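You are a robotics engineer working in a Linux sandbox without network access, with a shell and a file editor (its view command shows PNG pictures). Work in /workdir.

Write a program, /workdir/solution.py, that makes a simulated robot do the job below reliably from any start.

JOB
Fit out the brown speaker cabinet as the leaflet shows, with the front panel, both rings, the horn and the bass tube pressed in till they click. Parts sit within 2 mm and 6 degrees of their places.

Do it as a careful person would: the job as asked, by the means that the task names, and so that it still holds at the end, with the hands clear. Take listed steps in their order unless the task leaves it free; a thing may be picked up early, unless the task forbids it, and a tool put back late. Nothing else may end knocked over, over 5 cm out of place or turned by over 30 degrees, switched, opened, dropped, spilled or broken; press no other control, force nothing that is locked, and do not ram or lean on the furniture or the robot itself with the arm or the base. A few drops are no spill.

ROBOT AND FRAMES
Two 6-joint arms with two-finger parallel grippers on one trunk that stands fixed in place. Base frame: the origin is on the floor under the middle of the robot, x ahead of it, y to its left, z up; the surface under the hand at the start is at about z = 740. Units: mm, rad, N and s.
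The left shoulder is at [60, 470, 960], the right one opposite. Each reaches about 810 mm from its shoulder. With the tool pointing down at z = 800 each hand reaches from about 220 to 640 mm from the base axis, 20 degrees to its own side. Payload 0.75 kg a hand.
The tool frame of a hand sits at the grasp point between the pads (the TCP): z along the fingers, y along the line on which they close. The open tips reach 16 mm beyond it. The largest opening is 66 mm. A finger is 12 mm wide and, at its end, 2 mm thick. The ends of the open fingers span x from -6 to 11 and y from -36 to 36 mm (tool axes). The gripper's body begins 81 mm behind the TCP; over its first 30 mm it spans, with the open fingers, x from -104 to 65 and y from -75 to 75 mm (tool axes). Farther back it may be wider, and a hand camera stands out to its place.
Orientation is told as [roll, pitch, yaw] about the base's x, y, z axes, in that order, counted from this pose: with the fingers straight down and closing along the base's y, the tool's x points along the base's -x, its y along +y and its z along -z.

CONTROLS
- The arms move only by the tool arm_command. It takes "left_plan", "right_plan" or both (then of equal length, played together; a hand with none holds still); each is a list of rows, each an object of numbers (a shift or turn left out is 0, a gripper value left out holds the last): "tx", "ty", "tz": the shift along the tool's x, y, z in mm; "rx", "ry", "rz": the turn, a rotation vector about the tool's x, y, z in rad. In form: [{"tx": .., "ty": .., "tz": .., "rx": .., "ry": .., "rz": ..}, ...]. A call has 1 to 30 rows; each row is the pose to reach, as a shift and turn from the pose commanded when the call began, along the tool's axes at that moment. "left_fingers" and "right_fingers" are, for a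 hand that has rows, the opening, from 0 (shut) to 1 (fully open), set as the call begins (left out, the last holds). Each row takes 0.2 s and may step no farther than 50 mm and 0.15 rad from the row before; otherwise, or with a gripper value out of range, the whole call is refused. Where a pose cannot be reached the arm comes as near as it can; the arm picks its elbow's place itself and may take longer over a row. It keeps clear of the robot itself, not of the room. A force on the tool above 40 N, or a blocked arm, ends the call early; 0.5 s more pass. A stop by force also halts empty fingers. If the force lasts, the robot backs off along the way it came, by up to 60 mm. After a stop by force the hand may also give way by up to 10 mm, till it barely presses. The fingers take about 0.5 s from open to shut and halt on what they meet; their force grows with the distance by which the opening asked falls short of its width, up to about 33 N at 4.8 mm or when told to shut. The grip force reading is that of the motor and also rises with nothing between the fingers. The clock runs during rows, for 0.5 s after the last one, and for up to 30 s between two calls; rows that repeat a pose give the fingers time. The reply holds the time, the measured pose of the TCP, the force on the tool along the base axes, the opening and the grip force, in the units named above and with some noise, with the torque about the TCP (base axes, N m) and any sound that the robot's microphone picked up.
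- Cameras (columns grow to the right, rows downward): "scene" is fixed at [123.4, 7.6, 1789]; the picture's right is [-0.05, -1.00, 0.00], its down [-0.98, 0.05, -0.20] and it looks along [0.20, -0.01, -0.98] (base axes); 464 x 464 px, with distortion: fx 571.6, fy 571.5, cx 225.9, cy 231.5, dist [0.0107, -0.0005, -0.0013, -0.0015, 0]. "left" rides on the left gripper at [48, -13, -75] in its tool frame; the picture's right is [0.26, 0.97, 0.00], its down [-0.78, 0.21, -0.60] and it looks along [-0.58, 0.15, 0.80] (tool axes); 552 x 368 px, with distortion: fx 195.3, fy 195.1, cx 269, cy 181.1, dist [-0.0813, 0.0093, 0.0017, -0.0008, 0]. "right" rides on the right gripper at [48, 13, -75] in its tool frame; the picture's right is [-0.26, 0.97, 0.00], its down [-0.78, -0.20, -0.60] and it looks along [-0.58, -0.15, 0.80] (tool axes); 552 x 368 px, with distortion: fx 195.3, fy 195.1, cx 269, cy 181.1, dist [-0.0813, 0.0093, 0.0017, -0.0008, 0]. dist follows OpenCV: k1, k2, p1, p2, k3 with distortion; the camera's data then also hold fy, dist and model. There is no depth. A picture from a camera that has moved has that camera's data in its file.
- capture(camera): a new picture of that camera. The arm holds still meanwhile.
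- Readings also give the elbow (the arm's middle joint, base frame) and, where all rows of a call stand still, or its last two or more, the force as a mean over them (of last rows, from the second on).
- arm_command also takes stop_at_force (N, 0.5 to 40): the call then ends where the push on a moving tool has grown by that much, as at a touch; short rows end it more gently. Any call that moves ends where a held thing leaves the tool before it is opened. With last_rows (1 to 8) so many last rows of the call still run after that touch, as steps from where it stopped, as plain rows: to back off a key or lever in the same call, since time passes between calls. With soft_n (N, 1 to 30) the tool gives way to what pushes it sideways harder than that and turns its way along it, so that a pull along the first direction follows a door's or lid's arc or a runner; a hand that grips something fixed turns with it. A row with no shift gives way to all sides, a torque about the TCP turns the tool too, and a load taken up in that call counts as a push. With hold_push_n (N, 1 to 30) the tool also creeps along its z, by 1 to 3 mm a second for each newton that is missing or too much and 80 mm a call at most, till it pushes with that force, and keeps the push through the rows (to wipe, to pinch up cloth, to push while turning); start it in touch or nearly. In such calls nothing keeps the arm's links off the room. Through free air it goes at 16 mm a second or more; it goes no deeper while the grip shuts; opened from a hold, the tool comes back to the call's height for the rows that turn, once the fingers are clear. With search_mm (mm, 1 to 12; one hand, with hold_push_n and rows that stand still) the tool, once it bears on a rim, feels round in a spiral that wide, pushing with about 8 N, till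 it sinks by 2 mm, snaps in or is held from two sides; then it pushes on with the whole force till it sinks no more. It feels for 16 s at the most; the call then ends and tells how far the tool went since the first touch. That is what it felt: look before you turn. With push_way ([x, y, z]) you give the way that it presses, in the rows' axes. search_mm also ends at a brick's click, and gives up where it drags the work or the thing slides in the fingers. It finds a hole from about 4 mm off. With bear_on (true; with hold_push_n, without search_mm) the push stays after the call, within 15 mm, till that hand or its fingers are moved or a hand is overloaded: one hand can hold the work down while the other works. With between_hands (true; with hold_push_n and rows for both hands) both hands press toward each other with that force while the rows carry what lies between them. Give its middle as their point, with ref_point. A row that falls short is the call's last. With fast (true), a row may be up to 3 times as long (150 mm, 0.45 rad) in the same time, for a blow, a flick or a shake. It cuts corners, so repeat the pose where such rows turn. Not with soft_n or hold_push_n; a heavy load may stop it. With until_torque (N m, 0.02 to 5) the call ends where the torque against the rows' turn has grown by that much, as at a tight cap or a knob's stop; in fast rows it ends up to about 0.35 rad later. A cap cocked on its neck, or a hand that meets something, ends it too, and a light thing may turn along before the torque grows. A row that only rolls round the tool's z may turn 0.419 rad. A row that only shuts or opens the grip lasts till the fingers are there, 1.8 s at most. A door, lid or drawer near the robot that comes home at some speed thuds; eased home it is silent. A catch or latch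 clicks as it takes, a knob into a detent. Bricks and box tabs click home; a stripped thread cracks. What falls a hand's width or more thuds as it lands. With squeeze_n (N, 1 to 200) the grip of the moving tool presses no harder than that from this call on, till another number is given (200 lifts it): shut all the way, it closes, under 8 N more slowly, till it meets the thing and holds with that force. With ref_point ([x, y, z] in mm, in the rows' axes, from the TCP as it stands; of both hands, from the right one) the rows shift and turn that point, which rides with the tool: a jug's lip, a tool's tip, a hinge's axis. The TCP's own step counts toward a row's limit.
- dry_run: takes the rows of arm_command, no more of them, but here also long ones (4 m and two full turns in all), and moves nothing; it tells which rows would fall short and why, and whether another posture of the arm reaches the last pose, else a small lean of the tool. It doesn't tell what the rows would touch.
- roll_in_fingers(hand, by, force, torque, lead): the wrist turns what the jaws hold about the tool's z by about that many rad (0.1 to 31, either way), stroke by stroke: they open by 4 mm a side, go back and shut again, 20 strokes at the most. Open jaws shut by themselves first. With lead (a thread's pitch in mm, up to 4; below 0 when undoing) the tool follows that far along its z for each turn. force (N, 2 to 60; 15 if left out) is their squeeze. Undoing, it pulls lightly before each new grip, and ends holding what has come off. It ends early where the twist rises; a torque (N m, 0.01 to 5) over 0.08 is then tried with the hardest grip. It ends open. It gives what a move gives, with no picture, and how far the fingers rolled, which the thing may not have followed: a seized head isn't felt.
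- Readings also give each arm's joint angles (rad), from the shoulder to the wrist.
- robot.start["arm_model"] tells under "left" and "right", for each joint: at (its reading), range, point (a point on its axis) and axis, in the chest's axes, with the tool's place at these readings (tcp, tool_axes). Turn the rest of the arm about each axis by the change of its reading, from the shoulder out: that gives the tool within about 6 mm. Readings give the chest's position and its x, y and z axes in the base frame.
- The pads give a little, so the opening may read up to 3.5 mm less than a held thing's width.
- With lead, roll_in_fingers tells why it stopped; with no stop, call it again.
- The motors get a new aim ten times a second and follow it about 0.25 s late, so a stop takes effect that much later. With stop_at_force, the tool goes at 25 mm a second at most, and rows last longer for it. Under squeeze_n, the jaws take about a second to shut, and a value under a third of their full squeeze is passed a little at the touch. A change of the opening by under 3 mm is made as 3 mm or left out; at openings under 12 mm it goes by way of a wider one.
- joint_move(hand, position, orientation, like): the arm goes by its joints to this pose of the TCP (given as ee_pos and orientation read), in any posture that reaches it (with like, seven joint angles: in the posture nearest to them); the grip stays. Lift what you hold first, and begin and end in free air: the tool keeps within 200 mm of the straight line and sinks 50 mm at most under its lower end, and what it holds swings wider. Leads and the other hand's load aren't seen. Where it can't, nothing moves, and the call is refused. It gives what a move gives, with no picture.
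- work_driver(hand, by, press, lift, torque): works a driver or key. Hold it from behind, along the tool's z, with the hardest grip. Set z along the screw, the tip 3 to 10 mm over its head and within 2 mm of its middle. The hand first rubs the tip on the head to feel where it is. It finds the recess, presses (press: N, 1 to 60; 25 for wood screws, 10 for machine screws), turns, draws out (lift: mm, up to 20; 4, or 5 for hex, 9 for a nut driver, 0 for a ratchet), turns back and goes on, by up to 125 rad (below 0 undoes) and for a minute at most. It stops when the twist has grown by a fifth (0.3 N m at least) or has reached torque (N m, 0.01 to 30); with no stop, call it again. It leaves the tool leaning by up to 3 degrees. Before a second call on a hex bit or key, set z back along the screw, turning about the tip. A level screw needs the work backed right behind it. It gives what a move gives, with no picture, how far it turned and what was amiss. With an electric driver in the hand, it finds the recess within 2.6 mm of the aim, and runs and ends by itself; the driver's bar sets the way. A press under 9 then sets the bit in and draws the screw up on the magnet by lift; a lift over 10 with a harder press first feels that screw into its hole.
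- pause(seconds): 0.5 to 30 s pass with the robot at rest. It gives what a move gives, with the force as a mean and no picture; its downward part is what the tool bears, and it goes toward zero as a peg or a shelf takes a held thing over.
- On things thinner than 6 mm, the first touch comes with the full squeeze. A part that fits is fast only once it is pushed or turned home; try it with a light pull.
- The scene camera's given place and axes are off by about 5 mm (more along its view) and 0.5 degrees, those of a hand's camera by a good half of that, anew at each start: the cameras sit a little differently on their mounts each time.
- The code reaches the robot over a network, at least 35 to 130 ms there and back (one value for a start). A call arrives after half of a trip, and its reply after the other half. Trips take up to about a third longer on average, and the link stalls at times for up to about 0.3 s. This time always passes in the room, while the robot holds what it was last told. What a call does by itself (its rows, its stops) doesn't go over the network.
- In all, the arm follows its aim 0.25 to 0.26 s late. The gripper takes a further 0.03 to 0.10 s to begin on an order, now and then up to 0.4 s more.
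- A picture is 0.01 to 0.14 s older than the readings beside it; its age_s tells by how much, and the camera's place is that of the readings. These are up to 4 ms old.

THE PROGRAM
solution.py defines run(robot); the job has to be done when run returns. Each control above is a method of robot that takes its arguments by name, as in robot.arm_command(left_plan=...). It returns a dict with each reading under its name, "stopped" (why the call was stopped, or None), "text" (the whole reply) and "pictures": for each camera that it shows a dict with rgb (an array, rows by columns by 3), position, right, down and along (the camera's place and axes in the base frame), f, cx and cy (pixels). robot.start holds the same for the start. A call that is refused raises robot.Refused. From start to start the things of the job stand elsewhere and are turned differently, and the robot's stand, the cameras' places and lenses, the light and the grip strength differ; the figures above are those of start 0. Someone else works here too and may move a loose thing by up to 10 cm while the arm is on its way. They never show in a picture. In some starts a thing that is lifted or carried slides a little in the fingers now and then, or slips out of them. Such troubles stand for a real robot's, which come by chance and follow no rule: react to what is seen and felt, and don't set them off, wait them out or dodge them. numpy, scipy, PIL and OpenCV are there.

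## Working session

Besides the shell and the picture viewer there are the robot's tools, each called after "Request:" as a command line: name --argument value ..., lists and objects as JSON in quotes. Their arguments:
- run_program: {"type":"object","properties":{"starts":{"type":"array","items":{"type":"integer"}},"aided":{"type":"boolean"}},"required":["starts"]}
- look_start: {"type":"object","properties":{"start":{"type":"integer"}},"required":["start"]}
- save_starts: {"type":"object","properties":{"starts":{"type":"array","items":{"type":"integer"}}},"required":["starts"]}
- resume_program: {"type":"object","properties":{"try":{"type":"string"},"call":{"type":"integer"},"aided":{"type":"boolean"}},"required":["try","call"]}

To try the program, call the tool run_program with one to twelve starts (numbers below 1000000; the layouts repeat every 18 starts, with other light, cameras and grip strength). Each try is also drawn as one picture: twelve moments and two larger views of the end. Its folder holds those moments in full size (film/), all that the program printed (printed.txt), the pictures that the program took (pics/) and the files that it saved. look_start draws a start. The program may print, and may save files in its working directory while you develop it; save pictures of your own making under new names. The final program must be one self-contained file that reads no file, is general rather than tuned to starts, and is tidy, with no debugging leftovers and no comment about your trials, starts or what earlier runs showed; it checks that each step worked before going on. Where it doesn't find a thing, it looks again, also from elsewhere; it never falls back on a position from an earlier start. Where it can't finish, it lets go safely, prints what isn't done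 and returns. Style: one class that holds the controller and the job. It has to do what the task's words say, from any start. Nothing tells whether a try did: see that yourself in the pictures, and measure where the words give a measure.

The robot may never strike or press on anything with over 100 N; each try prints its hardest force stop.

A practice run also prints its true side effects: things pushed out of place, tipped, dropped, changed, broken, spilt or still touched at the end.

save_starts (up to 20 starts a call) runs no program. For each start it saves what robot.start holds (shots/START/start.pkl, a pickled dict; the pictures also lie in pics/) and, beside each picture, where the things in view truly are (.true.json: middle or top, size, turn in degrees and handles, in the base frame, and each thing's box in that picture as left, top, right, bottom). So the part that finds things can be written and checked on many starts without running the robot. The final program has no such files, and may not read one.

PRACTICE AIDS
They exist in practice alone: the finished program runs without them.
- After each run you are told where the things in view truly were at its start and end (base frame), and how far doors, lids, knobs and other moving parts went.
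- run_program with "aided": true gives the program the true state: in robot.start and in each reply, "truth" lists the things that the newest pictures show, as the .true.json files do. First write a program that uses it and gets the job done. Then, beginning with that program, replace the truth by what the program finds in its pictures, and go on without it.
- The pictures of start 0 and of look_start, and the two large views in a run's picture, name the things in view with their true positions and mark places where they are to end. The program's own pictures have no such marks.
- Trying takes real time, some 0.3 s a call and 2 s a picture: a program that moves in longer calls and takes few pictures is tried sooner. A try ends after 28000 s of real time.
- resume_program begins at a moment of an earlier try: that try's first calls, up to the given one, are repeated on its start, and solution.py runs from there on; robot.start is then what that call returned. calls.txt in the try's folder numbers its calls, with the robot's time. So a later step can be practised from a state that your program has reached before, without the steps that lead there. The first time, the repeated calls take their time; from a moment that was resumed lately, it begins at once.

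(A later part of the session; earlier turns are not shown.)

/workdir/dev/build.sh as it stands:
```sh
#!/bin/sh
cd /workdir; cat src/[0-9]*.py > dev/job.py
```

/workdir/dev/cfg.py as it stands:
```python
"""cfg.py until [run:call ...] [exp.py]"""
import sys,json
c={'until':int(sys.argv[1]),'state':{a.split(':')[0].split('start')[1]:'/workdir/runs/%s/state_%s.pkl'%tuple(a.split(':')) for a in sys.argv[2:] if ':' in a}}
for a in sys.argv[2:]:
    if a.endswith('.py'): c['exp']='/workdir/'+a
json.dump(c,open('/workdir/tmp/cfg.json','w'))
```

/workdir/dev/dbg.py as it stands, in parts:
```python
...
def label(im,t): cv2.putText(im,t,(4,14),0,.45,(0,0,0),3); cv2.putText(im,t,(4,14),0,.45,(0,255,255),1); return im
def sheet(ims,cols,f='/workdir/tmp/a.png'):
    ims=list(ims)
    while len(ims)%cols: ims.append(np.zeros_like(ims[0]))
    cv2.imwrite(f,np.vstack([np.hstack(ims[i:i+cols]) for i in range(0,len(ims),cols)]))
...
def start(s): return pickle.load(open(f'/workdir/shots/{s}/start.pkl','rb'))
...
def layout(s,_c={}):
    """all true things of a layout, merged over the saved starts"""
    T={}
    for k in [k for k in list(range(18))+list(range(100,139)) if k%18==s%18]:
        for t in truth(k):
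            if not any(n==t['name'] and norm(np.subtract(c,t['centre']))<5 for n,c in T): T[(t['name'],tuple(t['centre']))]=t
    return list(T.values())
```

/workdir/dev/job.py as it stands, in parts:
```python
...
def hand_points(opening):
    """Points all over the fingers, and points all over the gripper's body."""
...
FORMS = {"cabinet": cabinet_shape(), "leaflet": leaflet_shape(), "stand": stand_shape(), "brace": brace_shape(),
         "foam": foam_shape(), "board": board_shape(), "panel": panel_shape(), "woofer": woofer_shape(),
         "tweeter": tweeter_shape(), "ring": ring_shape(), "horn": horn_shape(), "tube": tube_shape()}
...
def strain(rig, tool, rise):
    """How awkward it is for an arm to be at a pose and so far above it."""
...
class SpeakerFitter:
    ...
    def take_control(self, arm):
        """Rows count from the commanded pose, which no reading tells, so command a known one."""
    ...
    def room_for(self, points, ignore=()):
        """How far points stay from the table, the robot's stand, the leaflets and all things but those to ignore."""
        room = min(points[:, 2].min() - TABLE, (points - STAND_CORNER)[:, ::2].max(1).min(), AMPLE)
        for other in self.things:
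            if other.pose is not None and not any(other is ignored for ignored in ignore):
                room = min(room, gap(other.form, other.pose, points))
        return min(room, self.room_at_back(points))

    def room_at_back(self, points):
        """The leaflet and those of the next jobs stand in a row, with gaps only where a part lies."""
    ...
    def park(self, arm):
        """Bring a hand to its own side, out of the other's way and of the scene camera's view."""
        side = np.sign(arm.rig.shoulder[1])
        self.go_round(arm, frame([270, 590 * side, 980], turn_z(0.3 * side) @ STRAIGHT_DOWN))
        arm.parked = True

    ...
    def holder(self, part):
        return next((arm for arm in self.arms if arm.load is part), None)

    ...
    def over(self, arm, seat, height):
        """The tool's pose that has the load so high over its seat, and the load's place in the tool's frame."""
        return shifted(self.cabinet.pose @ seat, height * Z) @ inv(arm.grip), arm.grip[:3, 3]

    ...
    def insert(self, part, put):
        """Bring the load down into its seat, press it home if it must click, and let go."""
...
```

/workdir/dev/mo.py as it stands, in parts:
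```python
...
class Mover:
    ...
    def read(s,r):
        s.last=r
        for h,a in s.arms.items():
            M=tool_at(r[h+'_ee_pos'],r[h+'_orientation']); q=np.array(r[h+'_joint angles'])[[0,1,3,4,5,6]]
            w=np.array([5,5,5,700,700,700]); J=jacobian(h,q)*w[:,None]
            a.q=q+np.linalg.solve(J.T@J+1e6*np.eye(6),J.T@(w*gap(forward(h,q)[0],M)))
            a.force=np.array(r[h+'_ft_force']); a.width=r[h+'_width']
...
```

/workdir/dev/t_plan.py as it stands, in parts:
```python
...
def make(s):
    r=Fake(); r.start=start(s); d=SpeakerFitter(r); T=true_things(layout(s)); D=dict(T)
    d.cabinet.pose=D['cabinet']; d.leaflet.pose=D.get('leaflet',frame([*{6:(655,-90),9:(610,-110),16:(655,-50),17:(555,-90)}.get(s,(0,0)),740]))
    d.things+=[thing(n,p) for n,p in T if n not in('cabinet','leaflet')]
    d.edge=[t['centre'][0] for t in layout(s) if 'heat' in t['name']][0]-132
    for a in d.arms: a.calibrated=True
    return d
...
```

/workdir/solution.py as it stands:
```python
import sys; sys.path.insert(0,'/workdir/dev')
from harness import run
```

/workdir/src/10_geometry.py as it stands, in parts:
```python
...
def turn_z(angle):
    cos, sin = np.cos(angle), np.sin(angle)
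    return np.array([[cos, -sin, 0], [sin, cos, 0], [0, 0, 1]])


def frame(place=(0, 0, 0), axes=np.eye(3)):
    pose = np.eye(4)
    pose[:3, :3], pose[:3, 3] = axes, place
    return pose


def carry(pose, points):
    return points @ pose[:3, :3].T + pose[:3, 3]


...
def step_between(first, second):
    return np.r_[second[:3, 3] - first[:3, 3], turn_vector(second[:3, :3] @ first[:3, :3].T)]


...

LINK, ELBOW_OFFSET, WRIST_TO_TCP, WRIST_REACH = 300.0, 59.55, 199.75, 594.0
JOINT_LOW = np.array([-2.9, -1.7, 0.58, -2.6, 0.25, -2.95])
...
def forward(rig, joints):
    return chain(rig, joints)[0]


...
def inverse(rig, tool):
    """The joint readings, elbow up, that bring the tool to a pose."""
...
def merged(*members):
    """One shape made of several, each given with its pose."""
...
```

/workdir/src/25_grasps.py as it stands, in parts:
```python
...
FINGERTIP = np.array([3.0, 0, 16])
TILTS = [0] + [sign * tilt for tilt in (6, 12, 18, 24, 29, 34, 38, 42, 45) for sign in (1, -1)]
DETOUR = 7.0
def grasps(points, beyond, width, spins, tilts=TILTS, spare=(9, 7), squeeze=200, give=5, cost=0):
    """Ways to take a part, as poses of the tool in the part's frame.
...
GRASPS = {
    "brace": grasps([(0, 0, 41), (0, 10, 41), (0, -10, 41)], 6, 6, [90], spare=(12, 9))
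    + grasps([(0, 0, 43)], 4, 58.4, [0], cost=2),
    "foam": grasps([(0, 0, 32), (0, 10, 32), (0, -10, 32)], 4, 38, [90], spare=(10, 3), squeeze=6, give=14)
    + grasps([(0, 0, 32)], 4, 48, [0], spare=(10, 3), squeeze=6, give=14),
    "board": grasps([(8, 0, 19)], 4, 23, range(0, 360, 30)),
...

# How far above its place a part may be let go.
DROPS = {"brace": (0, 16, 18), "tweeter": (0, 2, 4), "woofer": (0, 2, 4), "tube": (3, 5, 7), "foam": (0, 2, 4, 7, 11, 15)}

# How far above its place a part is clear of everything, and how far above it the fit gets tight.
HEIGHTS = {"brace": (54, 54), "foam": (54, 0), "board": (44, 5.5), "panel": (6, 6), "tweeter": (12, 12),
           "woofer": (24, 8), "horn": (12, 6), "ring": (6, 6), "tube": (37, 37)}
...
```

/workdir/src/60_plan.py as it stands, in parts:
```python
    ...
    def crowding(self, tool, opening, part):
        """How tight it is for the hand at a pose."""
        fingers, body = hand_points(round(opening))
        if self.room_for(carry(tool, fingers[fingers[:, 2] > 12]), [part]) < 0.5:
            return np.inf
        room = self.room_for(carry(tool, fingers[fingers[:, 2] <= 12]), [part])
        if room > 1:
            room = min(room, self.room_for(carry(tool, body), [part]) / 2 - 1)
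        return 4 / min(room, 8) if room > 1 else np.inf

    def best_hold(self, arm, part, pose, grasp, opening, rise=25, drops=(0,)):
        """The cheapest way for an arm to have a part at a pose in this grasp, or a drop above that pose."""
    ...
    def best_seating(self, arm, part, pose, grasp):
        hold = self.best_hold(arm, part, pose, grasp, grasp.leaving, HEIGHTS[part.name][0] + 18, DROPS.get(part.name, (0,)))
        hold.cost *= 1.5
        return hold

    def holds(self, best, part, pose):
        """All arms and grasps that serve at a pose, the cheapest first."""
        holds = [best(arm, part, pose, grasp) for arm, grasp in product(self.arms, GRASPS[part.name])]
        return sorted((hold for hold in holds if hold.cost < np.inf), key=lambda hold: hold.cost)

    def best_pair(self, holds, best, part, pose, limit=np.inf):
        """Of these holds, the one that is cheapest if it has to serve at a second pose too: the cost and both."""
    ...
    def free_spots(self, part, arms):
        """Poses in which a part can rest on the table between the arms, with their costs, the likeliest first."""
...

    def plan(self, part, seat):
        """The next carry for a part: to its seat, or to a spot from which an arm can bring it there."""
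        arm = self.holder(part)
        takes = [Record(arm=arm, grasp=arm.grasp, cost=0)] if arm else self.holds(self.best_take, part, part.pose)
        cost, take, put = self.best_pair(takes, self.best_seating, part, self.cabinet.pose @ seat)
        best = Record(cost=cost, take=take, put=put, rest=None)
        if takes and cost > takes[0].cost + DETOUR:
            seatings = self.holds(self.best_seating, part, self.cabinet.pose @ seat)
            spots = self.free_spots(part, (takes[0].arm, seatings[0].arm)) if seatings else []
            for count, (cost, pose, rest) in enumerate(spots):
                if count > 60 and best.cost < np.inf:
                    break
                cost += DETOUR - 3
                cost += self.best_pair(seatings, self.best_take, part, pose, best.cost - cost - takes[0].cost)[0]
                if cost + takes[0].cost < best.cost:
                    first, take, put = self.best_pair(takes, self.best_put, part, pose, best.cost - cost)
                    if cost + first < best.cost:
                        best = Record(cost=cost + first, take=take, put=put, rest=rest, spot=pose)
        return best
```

View /workdir/tmp/a.png

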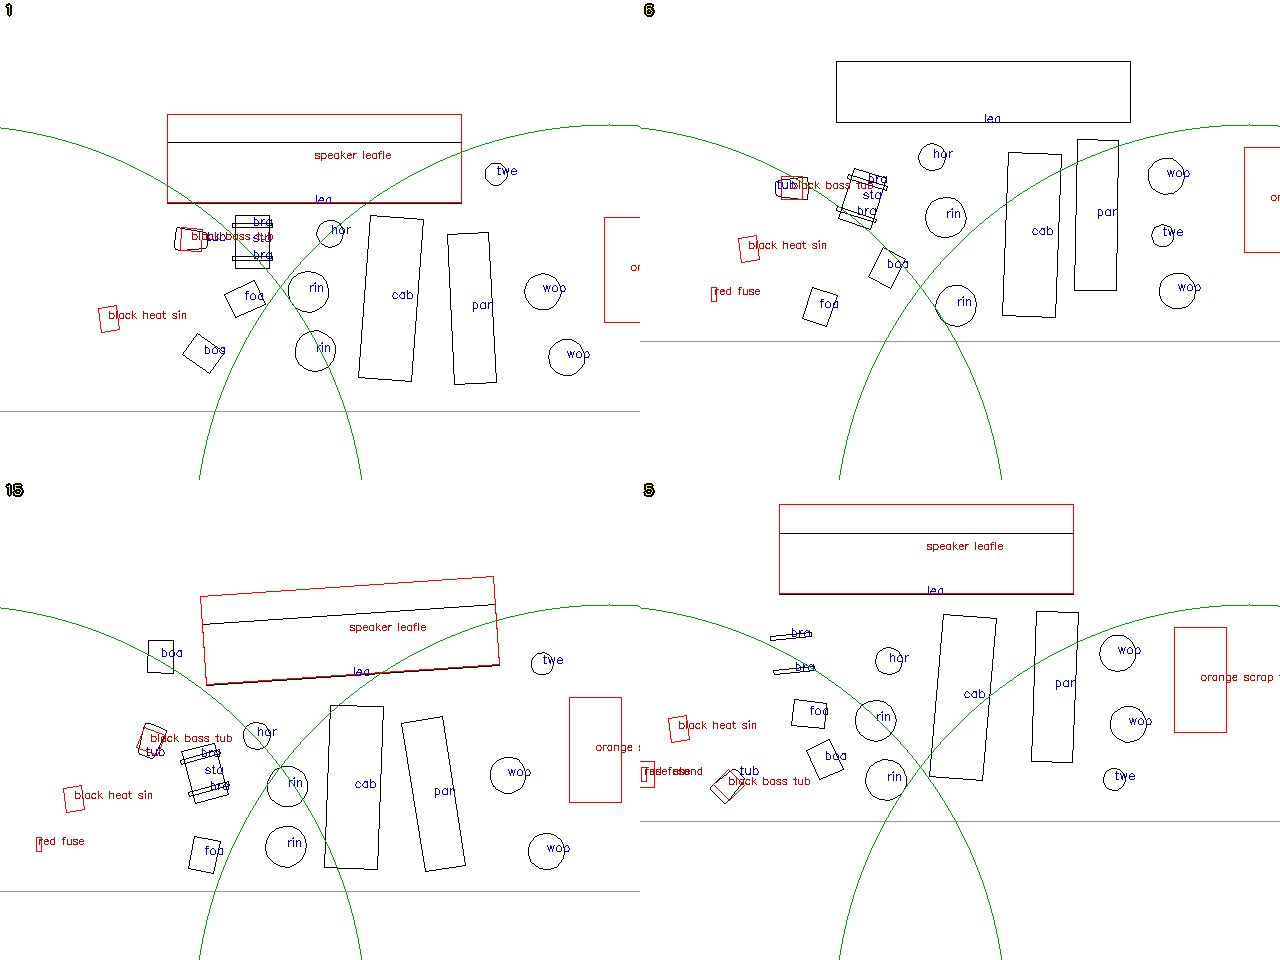

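```bash
cd /workdir; python3 - <<'E'
p='src/25_grasps.py'; s=open(p).read()
s=s.replace("(6, 12, 18, 24, 29, 34, 38, 42, 45) for","(6, 12, 18, 24, 29, 34, 38, 42, 45, 48, 52) for")
s=s.replace('''# How far above its place a part may be let go.
DROPS = {"brace": (0, 16, 18), "tweeter": (0, 2, 4), "woofer": (0, 2, 4), "tube": (3, 5, 7), "foam": (0, 2, 4, 7, 11, 15)}
''','''# Where the fingertips push a part that is in its place but not home.
PUSHES = {name: grasps([(u, 0, FORMS[name].high[2])], 0, opening, spins, spare=(0, 0)) for name, u, opening, spins in (
    ("brace", 0, 30, [0]), ("board", 8, 8, range(0, 180, 30)), ("panel", -7, 38, [0]), ("tweeter", 0, 23, [0]),
    ("woofer", 0, 43, [0]), ("horn", 0, 31, [0]), ("ring", 0, 50, [0]), ("tube", 0, 24, [0]))}

# How far above its place a part may be let go.
DROPS = {"brace": (0, 16, 18), "foam": (0, 2, 4, 7, 11, 15), "tweeter": (0, 2, 4), "woofer": (0, 2, 4),
         "tube": (3, 5, 7)}
''')
open(p,'w').write(s)

p='src/60_plan.py'; s=open(p).read()
s=s.replace('''        if room > 1:
            room = min(room, self.room_for(carry(tool, body), [part]) / 2 - 1)
        return 4 / min(room, 8) if room > 1 else np.inf
''','''        if room > -1:
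            room = min(room, self.room_for(carry(tool, body), [part]) / 2 - 1)
        return 4 / np.clip(room, 1, 8) + 20 * max(1 - room, 0) if room > -1 else np.inf
''')
s=s.replace('''        hold = self.best_hold(arm, part, pose, grasp, grasp.leaving, HEIGHTS[part.name][0] + 18, DROPS.get(part.name, (0,)))
''','''        rise, drops = HEIGHTS[part.name][0] + 18, DROPS.get(part.name, (0,))
        hold = self.best_hold(arm, part, pose, grasp, grasp.leaving, rise, drops)
''')
s=s.replace('''    def holds(self, best, part, pose):
        """All arms and grasps that serve at a pose, the cheapest first."""
        holds = [best(arm, part, pose, grasp) for arm, grasp in product(self.arms, GRASPS[part.name])]
''','''    def holds(self, best, part, pose, choice=GRASPS):
        """All arms and grasps that serve at a pose, the cheapest first."""
        holds = [best(arm, part, pose, grasp) for arm, grasp in product(self.arms, choice[part.name])]
''')
a=s.index('    def plan(self')
s=s[:a]+'''    def relay(self, part, takes, onward, best):
        """Better a plan by a carry to a spot where one of the onward holds can take over.  Gives such spots too."""
        useful = []
        for count, (cost, pose, rest) in enumerate(self.free_spots(part, (takes[0].arm, onward[0].arm))):
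            if count > 60 and best.cost < np.inf:
                break
            cost += DETOUR - 3
            cost += self.best_pair(onward, self.best_take, part, pose, best.cost - cost - takes[0].cost)[0]
            if cost + takes[0].cost < best.cost:
                useful.append((cost, pose))
                first, take, put = self.best_pair(takes, self.best_put, part, pose, best.cost - cost)
                if cost + first < best.cost:
                    best = Record(cost=cost + first, take=take, put=put, rest=rest, spot=pose)
        return best, [pose for _, pose in sorted(useful, key=lambda spot: spot[0])]

    def plan(self, part, seat):
        """The next carry for a part: to its seat, or to a spot from which one or two more bring it there."""
        arm, goal = self.holder(part), self.cabinet.pose @ seat
        takes = [Record(arm=arm, grasp=arm.grasp, cost=0)] if arm else self.holds(self.best_take, part, part.pose)
        cost, take, put = self.best_pair(takes, self.best_seating, part, goal)
        best = Record(cost=cost, take=take, put=put, rest=None)
        if takes and cost > takes[0].cost + DETOUR and (onward := self.holds(self.best_seating, part, goal)):
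            best, spots = self.relay(part, takes, onward, best)
            for spot in spots[:4]:
                if best.cost == np.inf and (onward := self.holds(self.best_put, part, spot)):
                    best = self.relay(part, takes, onward, best)[0]
        return best

'''
open(p,'w').write(s)
E
sh dev/build.sh; cd dev; export OMP_NUM_THREADS=1; python3 t_plan.py 1 6 15 12; python3 t_why.py
```

```text
 1 br r24:5|br l18:13 r0:2|fo r24:14d11|bo l0:8 r0:2|pa r0:2|tw r52:28 r0:3|wo r0:3|wo r0:3|ho r12:3|ri r0:2|ri r0:2|tu l37/50:16 r0/0:4
 6 br l12:10 r6:2|br l18:14 r6:2|fo l0:16 r12:10d7|bo r18:5|pa r0:10|tw r0:3|wo r0:3|wo r6:4|ho FAIL|ri r0:2|ri r18:5|tu l23/66:19d7
15 br l18:4|br r29:8|fo l0:14 r0:8d4|bo l29:12 r6:2|pa r0:2|tw r18:6d4|wo r0:3|wo r0:3|ho r24:5|ri r0:2|ri r0:3|tu l15/0:67 l42/42:14 r0/0:4 (6s)
12 br l34:8|br l34:15 r12:3|fo l6:22 r24:15d11|bo l6:18 r24:11|pa r0:3|tw r18:6d4|wo r0:3|wo r12:5d4|ho l45:13|ri r0:3|ri r29:11|tu r34/50:13d5
1 tweeter [ 582. -308.] -7 leaflet [539.4 -49. ] 
  take (327, [('right', 52, array([13.1,  7.8,  0.6]), 'back'), ('right', 45, array([14.4,  7.9, -0.9]), 'back')])
6 horn [606. -17.] -2 leaflet [655. -90.] 
  take (13, [('right', 42, array([-2.3,  1.3,  4. ]), 'cabinet'), ('right', 42, array([-3.2,  1.3,  4. ]), 'cabinet')])
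15 tube [436.44 192.48] -20 leaflet [ 551.56 -103.51] 
  take (24, [('left', 0, array([16.3, 10.5, 15.5]), 'table'), ('left', 15, array([25. ,  4.7,  9. ]), 'table')])
```

```bash
cd /workdir/dev; cat > ../tmp/lf3.py <<'E'
import sys; sys.path.insert(0,'/workdir/dev')
from t_plan import *
for s in range(18):
    d=make(s); L=inv(d.leaflet.pose); o=[]
    for t in layout(s):
        c=carry(L,np.array(t['centre'],float))
        if 'leaflet' in t['name'] and 'speaker' not in t['name']: o.append(f"<{t['name'][:8]} d{c[0]-t['size'][1]/2:.0f} {c[1]-t['size'][0]/2:.0f}..{c[1]+t['size'][0]/2:.0f}>")
        elif 'leaflet' not in t['name'] and c[0]>-40: o.append(f"{t['name']} d{c[0]:.0f} a{c[1]:.0f}")
    print(s,d.leaflet.pose[:2,3].round(),' | '.join(o))
E
python3 ../tmp/lf3.py
```

```text
0 [555.  29.] foam block d-14 a279
1 [539. -49.] cabinet brace d-30 a89 | tweeter d43 a-259
2 [557. -61.] 
3 [566.  30.] cabinet brace d-34 a206
4 [ 566. -120.] foam block d-31 a275
5 [667.  -8.] 
6 [655. -90.] 
7 [608.  30.] cabinet brace d-33 a109 | tweeter d30 a-279
8 [ 600. -123.] cabinet brace d-32 a184 | woofer d14 a-265
9 [ 610. -110.] 
10 [566. -70.] woofer d56 a-290
11 [609. -79.] tweeter d46 a-348
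12 [658. -76.] tweeter d4 a-282
13 [586. -91.] green crossover board d-36 a314 | cabinet brace d-27 a231 | red tweeter horn d-37 a130
14 [ 571. -109.] 
15 [ 552. -104.] green crossover board d46 a272 | tweeter d-2 a-271
16 [655. -50.] woofer d-13 a-254
17 [555. -90.] woofer d-33 a-230
```

Request:
look_start --start 1

```text
clock: 0.0
left_ee_pos: [285.9, 42.2, 1041.2]
left_orientation: [0.021, 0.012, -0.005]
left_ft_force: [-0.6, 0.6, -0.2]
left_ft_torque: [-0.06, -0.04, 0.03]
left_width: 65.9
left_gripper_force: 0.1
left_joint angles: [1.086, 0.48, 0.0, 0.948, 0.002, 1.737, 1.079]
left_elbow: [149.9, 301.1, 1198.0]
right_ee_pos: [430.6, -272.3, 1002.0]
right_orientation: [-0.01, 0.019, 0.003]
right_ft_force: [-0.2, -0.7, -0.2]
right_ft_torque: [-0.01, 0.0, -0.01]
right_width: 65.9
right_gripper_force: 0.1
right_joint angles: [0.49, 0.23, 0.0, 1.463, 0.0, 1.47, 0.485]
right_elbow: [172.0, -410.0, 1238.0]
chest position: [0.1, 0.1, 960.0]
chest axes: [[1.0, -0.0002, 0.0], [0.0002, 1.0, 0.0], [0.0, 0.0, 1.0]]
pictures: runs/033_start1/pics/000_scene.png, runs/033_start1/pics/000_right.png, runs/033_start1/pics/000_left.png
```

```bash
cd /workdir/dev; cat > ../tmp/sc.py <<'E'
import sys; sys.path.insert(0,'/workdir/dev')
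from dbg import *
ims=[]
for s in (1,7,8,10,15,16):
    best=None
    for k in [k for k in list(range(18))+list(range(100,139)) if k%18==s]:
        p=start(k); y=p['right_ee_pos']
        sc=abs(y[1]+330)+(500-y[0])
        if best is None or sc>best[0]: best=(sc,p)
    im=best[1]['pictures']['scene']['rgb'][:,:,::-1]; ims.append(label(cv2.resize(im[:300,164:],None,fx=1.55,fy=1.55,interpolation=cv2.INTER_CUBIC),str(s)))
sheet(ims,3); print('drawn')
E
python3 ../tmp/sc.py
```

```text
drawn
```

View /workdir/tmp/a.png

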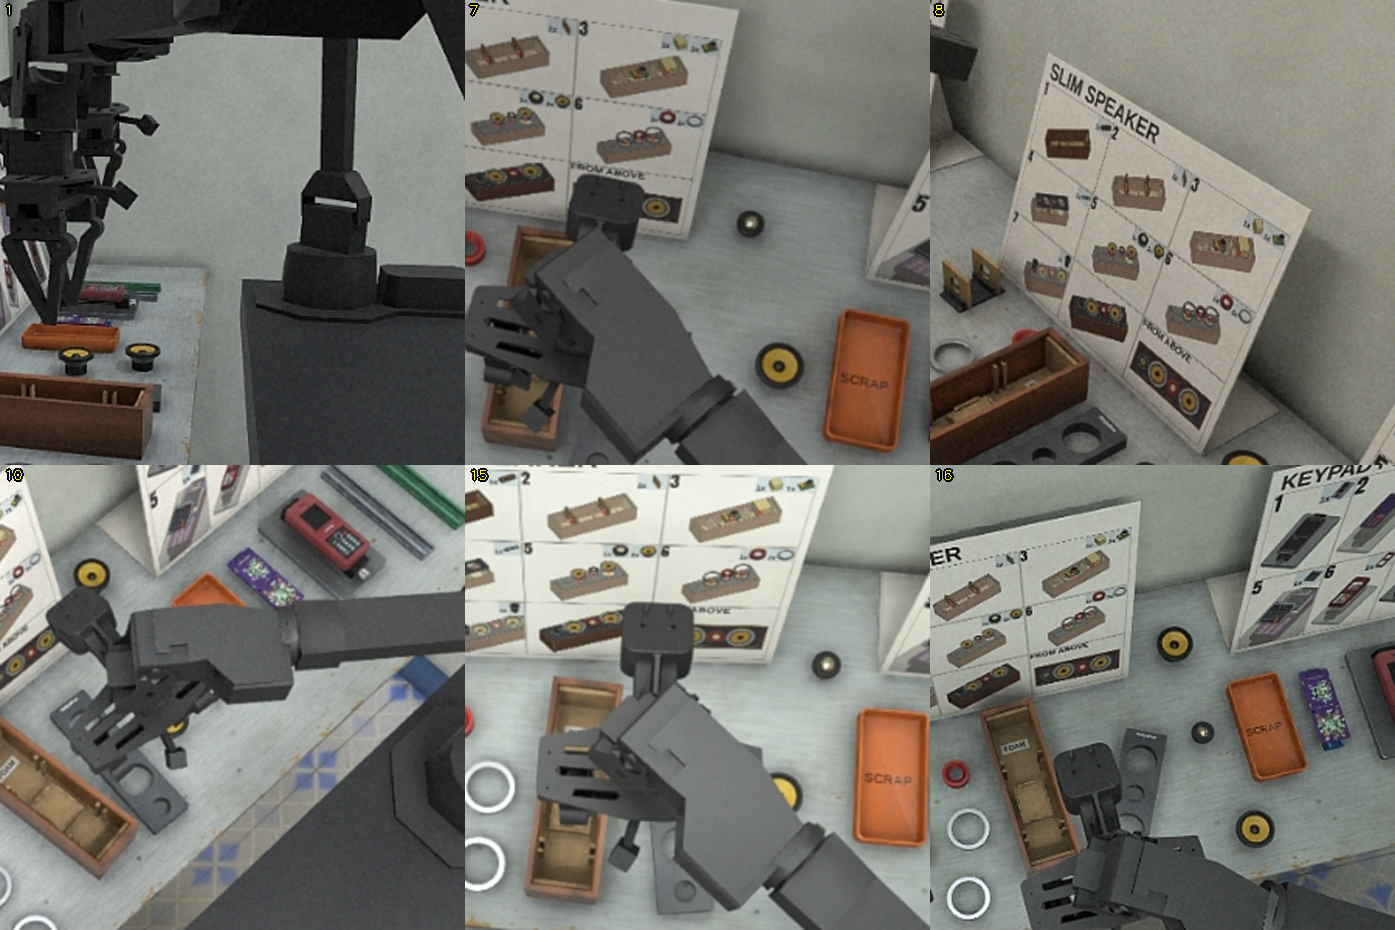

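```bash
cd /workdir/dev; cat > ../tmp/h6.py <<'E'
import sys; sys.path.insert(0,'/workdir/dev')
from t_plan import *
d=make(6); k=8
for name,u,z in STEPS[:k]:
    part=min([t for t in d.things if t.name==name],key=lambda t:t.pose[0,3]); d.things=[t for t in d.things if t is not part]; d.cabinet.form=merged((d.cabinet.form,frame()),(part.form,frame((u,0,z))))
part=[t for t in d.things if t.name=='horn'][0]
for arm,tilt in product(d.arms,(34,38,42,45,48,52,56,60,-38,-42,-45,-48,-52,-56)):
    g=grasps([(0,0,10)],4,38.6,[0],[tilt])[0]
    for a in range(0,360,5):
        tool=part.pose@frame(axes=turn_z(a*DEGREE))@g.tool; st=strain(arm.rig,tool,25)
        if st==np.inf: continue
        f,b=hand_points(round(g.taking)); pts=[carry(tool,b),carry(tool,f[f[:,2]>12]),carry(tool,f[f[:,2]<=12])]; r=[d.room_for(p,[part]) for p in pts]
        k=np.argmin(np.subtract(r,[4,.5,1])); who=min([(gap(t.form,t.pose,pts[k]),t.name) for t in d.things if t is not part]+[(d.room_at_back(pts[k]),'back'),(pts[k][:,2].min()-740,'table')])[1]
        if min(r)>-6: print(arm.hand,tilt,a,np.round(r,1),who,inverse(arm.rig,tool))
E
python3 ../tmp/h6.py; grep -rh "out of reach" ../runs/*/printed.txt | head -5 | cut -c1-400
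```

```text
right 38 215 [-5.   2.8  5.7] cabinet [ 0.72  1.16  0.79 -0.17  0.54 -2.88]
right 42 205 [-3.   2.7  5.3] cabinet [ 0.76  1.16  0.83 -0.51  0.51 -2.41]
right 42 210 [-4.   2.7  5.3] cabinet [ 0.74  1.14  0.87 -0.4   0.45 -2.59]
right 45 205 [-3.9  2.6  4.9] cabinet [ 0.77  1.14  0.9  -0.65  0.44 -2.28]
right 45 210 [-5.4  2.6  4.9] cabinet [ 0.75  1.12  0.93 -0.53  0.37 -2.46]
right 48 200 [-4.4  2.5  4.6] table [ 0.8   1.15  0.9  -0.87  0.47 -1.99]
right 48 205 [-4.4  2.5  4.6] table [ 0.77  1.13  0.95 -0.83  0.38 -2.09]
right 48 210 [-4.4  2.5  4.6] table [ 0.75  1.11  0.99 -0.73  0.29 -2.26]
right -42 30 [-1.   3.   5.7] cabinet [ 0.74  1.15  0.83 -0.38  0.48  0.53]
right -42 35 [-1.2  3.   5.7] cabinet [ 0.72  1.14  0.85 -0.23  0.43  0.32]
right -42 40 [-1.5  3.   5.7] cabinet [ 0.7   1.13  0.86 -0.06  0.41  0.08]
right -42 45 [-1.5  3.   5.7] cabinet [ 0.68  1.13  0.86  0.12  0.42 -0.16]
right -42 50 [-4.   3.   5.7] cabinet [ 0.66  1.14  0.85  0.28  0.44 -0.39]
right -45 25 [-0.6  2.9  5.4] cabinet [ 0.77  1.15  0.86 -0.61  0.46  0.83]
right -45 30 [-3.9  2.9  5.4] cabinet [ 0.75  1.13  0.9  -0.5   0.39  0.65]
right -45 35 [-2.9  2.9  5.4] cabinet [ 0.72  1.12  0.92 -0.32  0.34  0.41]
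right -45 40 [-5.2  2.9  5.4] cabinet [ 0.7   1.11  0.94 -0.09  0.31  0.11]
right -45 50 [-3.3  2.9  5.4] cabinet [ 0.65  1.12  0.92  0.38  0.35 -0.49]
right -45 55 [-4.1  2.9  5.4] cabinet [ 0.63  1.13  0.89  0.54  0.41 -0.71]
right -48 20 [-0.3  2.9  5.1] cabinet [ 0.79  1.16  0.87 -0.84  0.48  1.11]
right -48 25 [-1.6  2.9  5.1] cabinet [ 0.77  1.13  0.92 -0.78  0.39  1.  ]
right -48 30 [-3.1  2.9  5.1] cabinet [ 0.75  1.11  0.96 -0.67  0.31  0.83]
right -48 55 [-3.4  2.9  5.1] cabinet [ 0.63  1.12  0.95  0.72  0.34 -0.89]
right -48 60 [-3.3  2.9  5.1] cabinet [ 0.61  1.14  0.91  0.81  0.42 -1.04]
right -52 20 [-1.4  2.8  4.7] cabinet [ 0.8   1.15  0.94 -1.08  0.43  1.36]
right -52 25 [-3.   2.8  4.7] cabinet [ 0.78  1.12  0.99 -1.09  0.33  1.3 ]
right -52 60 [-5.   2.8  4.7] cabinet [ 0.6   1.13  0.97  1.09  0.37 -1.32]
right -56 20 [-4.4  2.8  4.4] cabinet [ 0.81  1.14  0.99 -1.36  0.41  1.63]
right -56 25 [-4.6  2.8  4.4] cabinet [ 0.78  1.12  1.04 -1.45  0.32  1.67]
  49.7 right [ 371.724 -375.077  775.71 ] err [ 9.776  1.577 17.59 ] [ 0.374  3.392 -0.353] F [1.3, 0.2, 0.8] w 65.9 None ["right hand out of reach, approached as far as the arm can: row 5 (row 5: the arm can't take that pose from this posture; short by 12.0 mm and 0.07 rad)"]
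None ight hand out of reach, approached as far as the arm can: row 19 (row 19: the arm would meet the other arm; short by 3.0 mm and 0.07 rad)
None ght hand out of reach, approached as far as the arm can: row 11 (row 11: the arm would meet the other arm; short by 8.0 mm and 0.035 rad)
```

```bash
cd /workdir/dev; python3 -c "
from dbg import *
m=start(6)['arm_model']['right']
for j in (m['joints'] if 'joints' in m else m): print(j)
"; grep -rh "short by" ../runs/*/printed.txt | cut -c1-300 | head -20; grep -l dry_run ../runs/*/solution.py ../tmp/*.py
```

```text
at
range
point
axis
slides
tcp
tool_axes
  49.7 right [ 371.724 -375.077  775.71 ] err [ 9.776  1.577 17.59 ] [ 0.374  3.392 -0.353] F [1.3, 0.2, 0.8] w 65.9 None ["right hand out of reach, approached as far as the arm can: row 5 (row 5: the arm can't take that pose from this posture; short by 12.0 mm and 0.07 rad)"]
None ight hand out of reach, approached as far as the arm can: row 19 (row 19: the arm would meet the other arm; short by 3.0 mm and 0.07 rad)
None ght hand out of reach, approached as far as the arm can: row 11 (row 11: the arm would meet the other arm; short by 8.0 mm and 0.035 rad)
../runs/015_start3/solution.py
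../tmp/e3.py
```

```bash
cd /workdir/dev; python3 -c "
from dbg import *
m=start(6)['arm_model']['right']
print(m['range']); print(start(6)['arm_model']['left']['range'])
"; cat ../runs/015_start3/printed.txt | cut -c1-400 | head -60
```

```text
[[-3.05433, 3.05433], [-1.81514, 1.22173], [0.0, 0.0], [0.03491, 3.10669], [-3.05433, 3.05433], [-1.8326, 2.19911], [-3.05433, 3.05433]]
[[-3.05433, 3.05433], [-1.81514, 1.22173], [0.0, 0.0], [0.03491, 3.10669], [-3.05433, 3.05433], [-1.8326, 2.19911], [-3.05433, 3.05433]]
```

```bash
cd /workdir; ls runs/015_start3; cat runs/015_start3/solution.py | head -70; grep -n dry tmp/e3.py
```

```text
calls.txt
film
film.png
log.pkl
pics
printed.txt
solution.py
import sys,os,pickle; sys.path.insert(0,'/workdir/dev')
from dbg import *
def run(robot):
    robot=Spy(robot); d=SpeakerFitter(robot)
    for arm in d.arms: d.take_control(arm)
    for arm in d.arms: d.park(arm)
    arm=d.arms[0]; d.travel(arm,frame([380,-250,900],STRAIGHT_DOWN)); rng=np.random.default_rng(0); out=[]
    while len(out)<260:
        p=np.array([rng.uniform(250,400),rng.uniform(-480,100),rng.uniform(755,900)]); o=np.arctan2(*(p-arm.rig.shoulder)[1::-1])
        M=frame(p,turn_z(o)@turn(rng.uniform(-.7,.7)*X)@turn_y(-rng.uniform(-.5,.9))@turn_z(rng.uniform(-2.8,2.8))@STRAIGHT_DOWN); q=inverse(arm.nominal,M)
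        if joint_margin(arm.nominal,q)<0 or carry(M,hand_points(66)[1])[:,2].min()<760: continue
        rows=[dict(zip(('tx','ty','tz','rx','ry','rz'),step_between(np.eye(4),inv(arm.command)@forward(arm.nominal,j)).tolist())) for j in np.linspace(arm.aim,q,7)[1:]]
        out.append((q,M,robot.dry_run(right_plan=rows)['text']))
    pickle.dump(out,open('log.pkl','wb'))
17:    print(s.robot.dry_run(right_plan=[dict(tz=3)])['text'])
```

```bash
cd /workdir; cat > tmp/e8.py <<'E'
def work(s):
    arm=s.arms[0]
    s.take_control(s.arms[0]); s.take_control(s.arms[1]); s.park(s.arms[1]); s.park(arm)
    def dry(q):
        q=np.array(q); rows=[dict(zip(('tx','ty','tz','rx','ry','rz'),step_between(np.eye(4),inv(arm.command)@forward(arm.nominal,j)).tolist())) for j in np.linspace(arm.aim,q,14)[1:]]
        print(q,forward(arm.nominal,q)[:3,3].round(),s.robot.dry_run(right_plan=rows)['text'][:230].replace('\n',' '))
    for lift in (1.17,1.19,1.2,1.21,1.22,1.24): dry([.7,lift,.75,0,.6,0])
    for bend in (.6,.55,.5,.45,.4,.3,.25): dry([.7,1.1,bend,0,.9,0])
    for pitch in (.25,.15,.08,0.02,-.1): dry([.7,1.0,1.0,0.3,pitch,0])
    for pitch in (2.1,2.15,2.19): dry([.7,.3,.8,0.,pitch,0])
    for spin in (2.95,3.0,3.04): dry([.7,.8,1.0,0.,1.2,spin])
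Dev.work=work
E
python3 dev/cfg.py 12 tmp/e8.py
```

```text
(no output)
```

Request:
run_program --starts '[36]' --aided true

```text
start 36: the program ran to its end; ended at 16 s after 29 calls; force stops 0; side effects: none; picture: runs/034_start36/film.png
truly, at the start (base frame, mm): brown speaker cabinet middle [386.0, 9.0, 771.0], turned -84.0 degrees; green crossover board middle [288.0, 217.0, 751.0], turned -8.0 degrees; foam block middle [556.0, 309.0, 758.0], turned 2.0 degrees; cabinet brace middle [467.0, 205.0, 768.0], turned -94.0 degrees; cabinet brace middle [515.0, 202.0, 768.0], turned -94.0 degrees; woofer middle [290.0, -226.0, 756.0], turned -108.0 degrees; woofer middle [402.0, -222.0, 756.0], turned 99.0 degrees; tweeter middle [311.0, -343.0, 752.0], turned -127.0 degrees; grey front panel middle [386.0, -129.0, 748.0], turned -94.0 degrees; silver trim ring middle [305.0, 117.0, 745.0], turned -148.0 degrees; silver trim ring middle [397.0, 107.0, 745.0], turned -86.0 degrees; red tweeter horn middle [471.0, 109.0, 747.0], turned -95.0 degrees; black bass tube middle [380.0, 209.0, 754.0], turned 141.0 degrees; brace stand middle [491.0, 204.0, 748.0], turned -94.0 degrees; black heat sink middle [375.0, 395.0, 758.0], turned -82.0 degrees; red fuse middle [310.0, 445.0, 756.0], turned -90.0 degrees
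truly, at the end (base frame, mm): brown speaker cabinet middle [386.0, 9.0, 771.0], turned -84.0 degrees; green crossover board middle [288.0, 217.0, 751.0], turned -8.0 degrees; foam block middle [556.0, 309.0, 758.0], turned 2.0 degrees; cabinet brace middle [467.0, 205.0, 768.0], turned -94.0 degrees; cabinet brace middle [515.0, 202.0, 768.0], turned -94.0 degrees; woofer middle [290.0, -226.0, 756.0], turned -108.0 degrees; woofer middle [402.0, -222.0, 756.0], turned 99.0 degrees; tweeter middle [311.0, -343.0, 752.0], turned -127.0 degrees; grey front panel middle [386.0, -129.0, 748.0], turned -94.0 degrees; silver trim ring middle [305.0, 117.0, 745.0], turned -148.0 degrees; silver trim ring middle [397.0, 107.0, 745.0], turned -86.0 degrees; red tweeter horn middle [471.0, 109.0, 747.0], turned -95.0 degrees; black bass tube middle [380.0, 209.0, 754.0], turned 141.0 degrees; blue capacitor middle [305.0, 565.0, 756.0], turned -55.0 degrees; blue capacitor middle [305.0, 510.0, 756.0], turned -140.0 degrees; black keypad middle [418.0, -545.0, 783.0], turned -90.0 degrees
[0.7  1.17 0.75 0.   0.6  0.  ] [594. -21. 757.] every row is in reach
[0.7  1.19 0.75 0.   0.6  0.  ] [590. -23. 743.] every row is in reach
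[0.7  1.2  0.75 0.   0.6  0.  ] [589. -25. 736.] every row is in reach
[0.7  1.21 0.75 0.   0.6  0.  ] [587. -26. 729.] every row is in reach
[0.7  1.22 0.75 0.   0.6  0.  ] [585. -28. 723.] every row is in reach
[0.7  1.24 0.75 0.   0.6  0.  ] [581. -31. 709.] right hand would fall short: row 13 (row 13: joint 2 at its end (1 is at the shoulder); short by 7.0 mm and 0.0 rad; no clear posture reaches the last pose from here; it does with the tool turned by [0.244, -0.035, 0.105] rad abou
[0.7 1.1 0.6 0.  0.9 0. ] [591. -22. 833.] every row is in reach
[0.7  1.1  0.55 0.   0.9  0.  ] [599. -16. 853.] every row is in reach
[0.7 1.1 0.5 0.  0.9 0. ] [606. -10. 874.] every row is in reach
[0.7  1.1  0.45 0.   0.9  0.  ] [612.  -5. 895.] every row is in reach
[0.7 1.1 0.4 0.  0.9 0. ] [617.  -1. 917.] every row is in reach
[0.7 1.1 0.3 0.  0.9 0. ] [625.   6. 961.] every row is in reach
[0.7  1.1  0.25 0.   0.9  0.  ] [628.   8. 983.] every row is in reach
[0.7  1.   1.   0.3  0.25 0.  ] [596.   1. 824.] every row is in reach
[0.7  1.   1.   0.3  0.15 0.  ] [609.   4. 839.] every row is in reach
[0.7  1.   1.   0.3  0.08 0.  ] [617.   5. 850.] every row is in reach
[0.7  1.   1.   0.3  0.02 0.  ] [623.   6. 861.] every row is in reach
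[ 0.7  1.   1.   0.3 -0.1  0. ] [634.   6. 882.] every row is in reach
[0.7 0.3 0.8 0.  2.1 0. ] [ 367. -212. 1166.] every row is in reach
[0.7  0.3  0.8  0.   2.15 0.  ] [ 359. -218. 1167.] every row is in reach
[0.7  0.3  0.8  0.   2.19 0.  ] [ 353. -223. 1168.] every row is in reach
[0.7  0.8  1.   0.   1.2  2.95] [501. -98. 860.] every row is in reach
[0.7 0.8 1.  0.  1.2 3. ] [501. -98. 860.] every row is in reach
[0.7  0.8  1.   0.   1.2  3.04] [501. -98. 860.] every row is in reach
  29    13s pictures 0 real 13 cpu 1
```

```bash
cd /workdir; sed -i 's/^JOINT_LOW = .*/JOINT_LOW = np.array([-2.9, -1.7, 0.52, -2.6, 0.22, -2.98])/; s/^JOINT_HIGH = .*/JOINT_HIGH = np.array([2.9, 1.22, 2.9, 2.6, 2.15, 2.98])/; s/199.75, 594.0/199.75, 596.0/' src/10_geometry.py; sh dev/build.sh; cd dev; export OMP_NUM_THREADS=1; python3 t_plan.py
```

```text
 0 br l0:2|br l6:3|fo l12:9d7|bo l0:2|pa r6:2|tw r6:4|wo r0:3|wo r18:6d4|ho l6:2|ri l0:2|ri l12:3|tu l50/34:12d5 (6s)
 1 br r24:4|br l18:13 r0:2|fo r18:12d11|bo l0:8 r0:2|pa r0:2|tw r52:28 r0:3|wo r0:3|wo r0:3|ho r6:3|ri r0:2|ri r0:2|tu l37/50:15 r0/0:4
 2 br l6:2|br l24:5|fo l29:16d15|bo l12:3|pa r6:2|tw r0:3|wo r0:3|wo r6:4|ho l18:3|ri l12:3|ri r12:3|tu l42/42:14 r0/0:4
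 3 br l6:2|br l6:14 r12:3|fo l24:15d11|bo l6:3|pa r6:2|tw r6:4|wo r0:3|wo r18:6d4|ho l12:3|ri l6:2|ri l18:5|tu l42/42:12d5 (6s)
 4 br l29:6|br l12:13 r0:2|fo l0:15 r0:8d4|bo r0:2|pa r0:2|tw r0:3|wo r0:3|wo r0:3|ho r12:4|ri r0:2|ri r0:2|tu l42/42:13d5 (5s)
 5 br l29:6|br l18:13 r24:5|fo l6:27 r38:20d15|bo l6:11 r12:3|pa r18:4|tw r18:6d4|wo r6:4|wo r24:7d4|ho l38:9|ri r18:4|ri l6:12 r24:5|tu l44/42:12d5
 6 br l12:9 r6:2|br l18:14 r6:2|fo l0:16 r12:9d7|bo r18:5|pa r0:9|tw r0:3|wo r0:3|wo r6:4|ho r48:17|ri r0:2|ri r18:4|tu l23/66:17 r0/0:4
 7 br l12:3|br l12:14 r18:3|fo l42:22d15|bo l18:6|pa r0:4|tw r24:8d4|wo r0:3|wo r18:6d4|ho l24:5|ri r6:3|ri l0:10 r18:4|tu l50/34:11d5
 8 br l12:9 r6:2|br l24:15 r6:2|fo l0:15 r0:8d4|bo r18:7|pa r0:9|tw r0:3|wo r0:3|wo r18:6d4|ho r12:5|ri r0:2|ri r6:3|tu l44/42:14d5
 9 br l18:10 r0:2|br l24:14 r0:2|fo l0:15 r0:8d4|bo r0:3|pa r0:2|tw r0:3|wo r0:3|wo r6:4|ho r18:5|ri r0:2|ri r6:3|tu l37/50:14d5
10 br l24:4|br l34:8|fo l0:14 r0:8d4|bo l0:8 r0:2|pa r0:2|tw r0:3|wo r0:3 (6s)|wo r45:16 r6:3|ho r24:6|ri r0:2|ri r12:3|tu l37/50:15 r0/0:4
11 br r24:5|br l12:9 r0:2|fo l6:14 r0:7d4|bo r0:2|pa r0:2|tw r18:6d4|wo r0:3|wo r0:3|ho r12:4|ri r0:2|ri r0:2|tu l34/50:14 r0/0:4
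12 br l34:8|br l34:13 r12:3|fo l6:21 r24:15d11|bo l6:58 r12:50|pa r0:3|tw r18:6d4|wo r0:3|wo r12:5d4|ho l45:12|ri r0:2|ri r18:7|tu r34/50:13d5
13 br l18:3|br l38:10|fo l0:20 r24:14d11|bo l24:9|pa r6:3|tw r6:4|wo r0:3|wo r18:6d4|ho l29:5|ri r6:3|ri l6:10 r18:4 (6s)|tu l44/42:13d5 (6s)
14 br l18:3|br r29:6|fo l0:16 r12:9d7|bo r18:5|pa r6:5|tw r6:4|wo r0:3|wo r0:3|ho l29:5|ri r0:2|ri r0:3|tu l30/58:16 r0/0:4
15 br l18:3|br r29:6|fo l0:14 r0:8d4|bo l29:11 r6:2|pa r0:2|tw r18:6d4|wo r0:3|wo r0:3|ho r18:4|ri r0:2|ri r0:3|tu l15/0:67 l42/42:14 r0/0:4 (7s)
16 br l18:4|br l0:11 r18:4|fo l0:25 r29:18d15|bo l0:9 r6:3|pa r6:3|tw r6:5|wo r0:3|wo r18:6d4|ho l29:6|ri r12:3|ri l6:10 r18:4|tu l34/50:13d5
17 br l18:3|br l29:5|fo l0:15 r0:8d4|bo r18:4|pa r0:2|tw r0:3|wo r0:3|wo r6:4|ho r12:5|ri r0:2|ri r6:3|tu l42/42:14 r0/0:4
```

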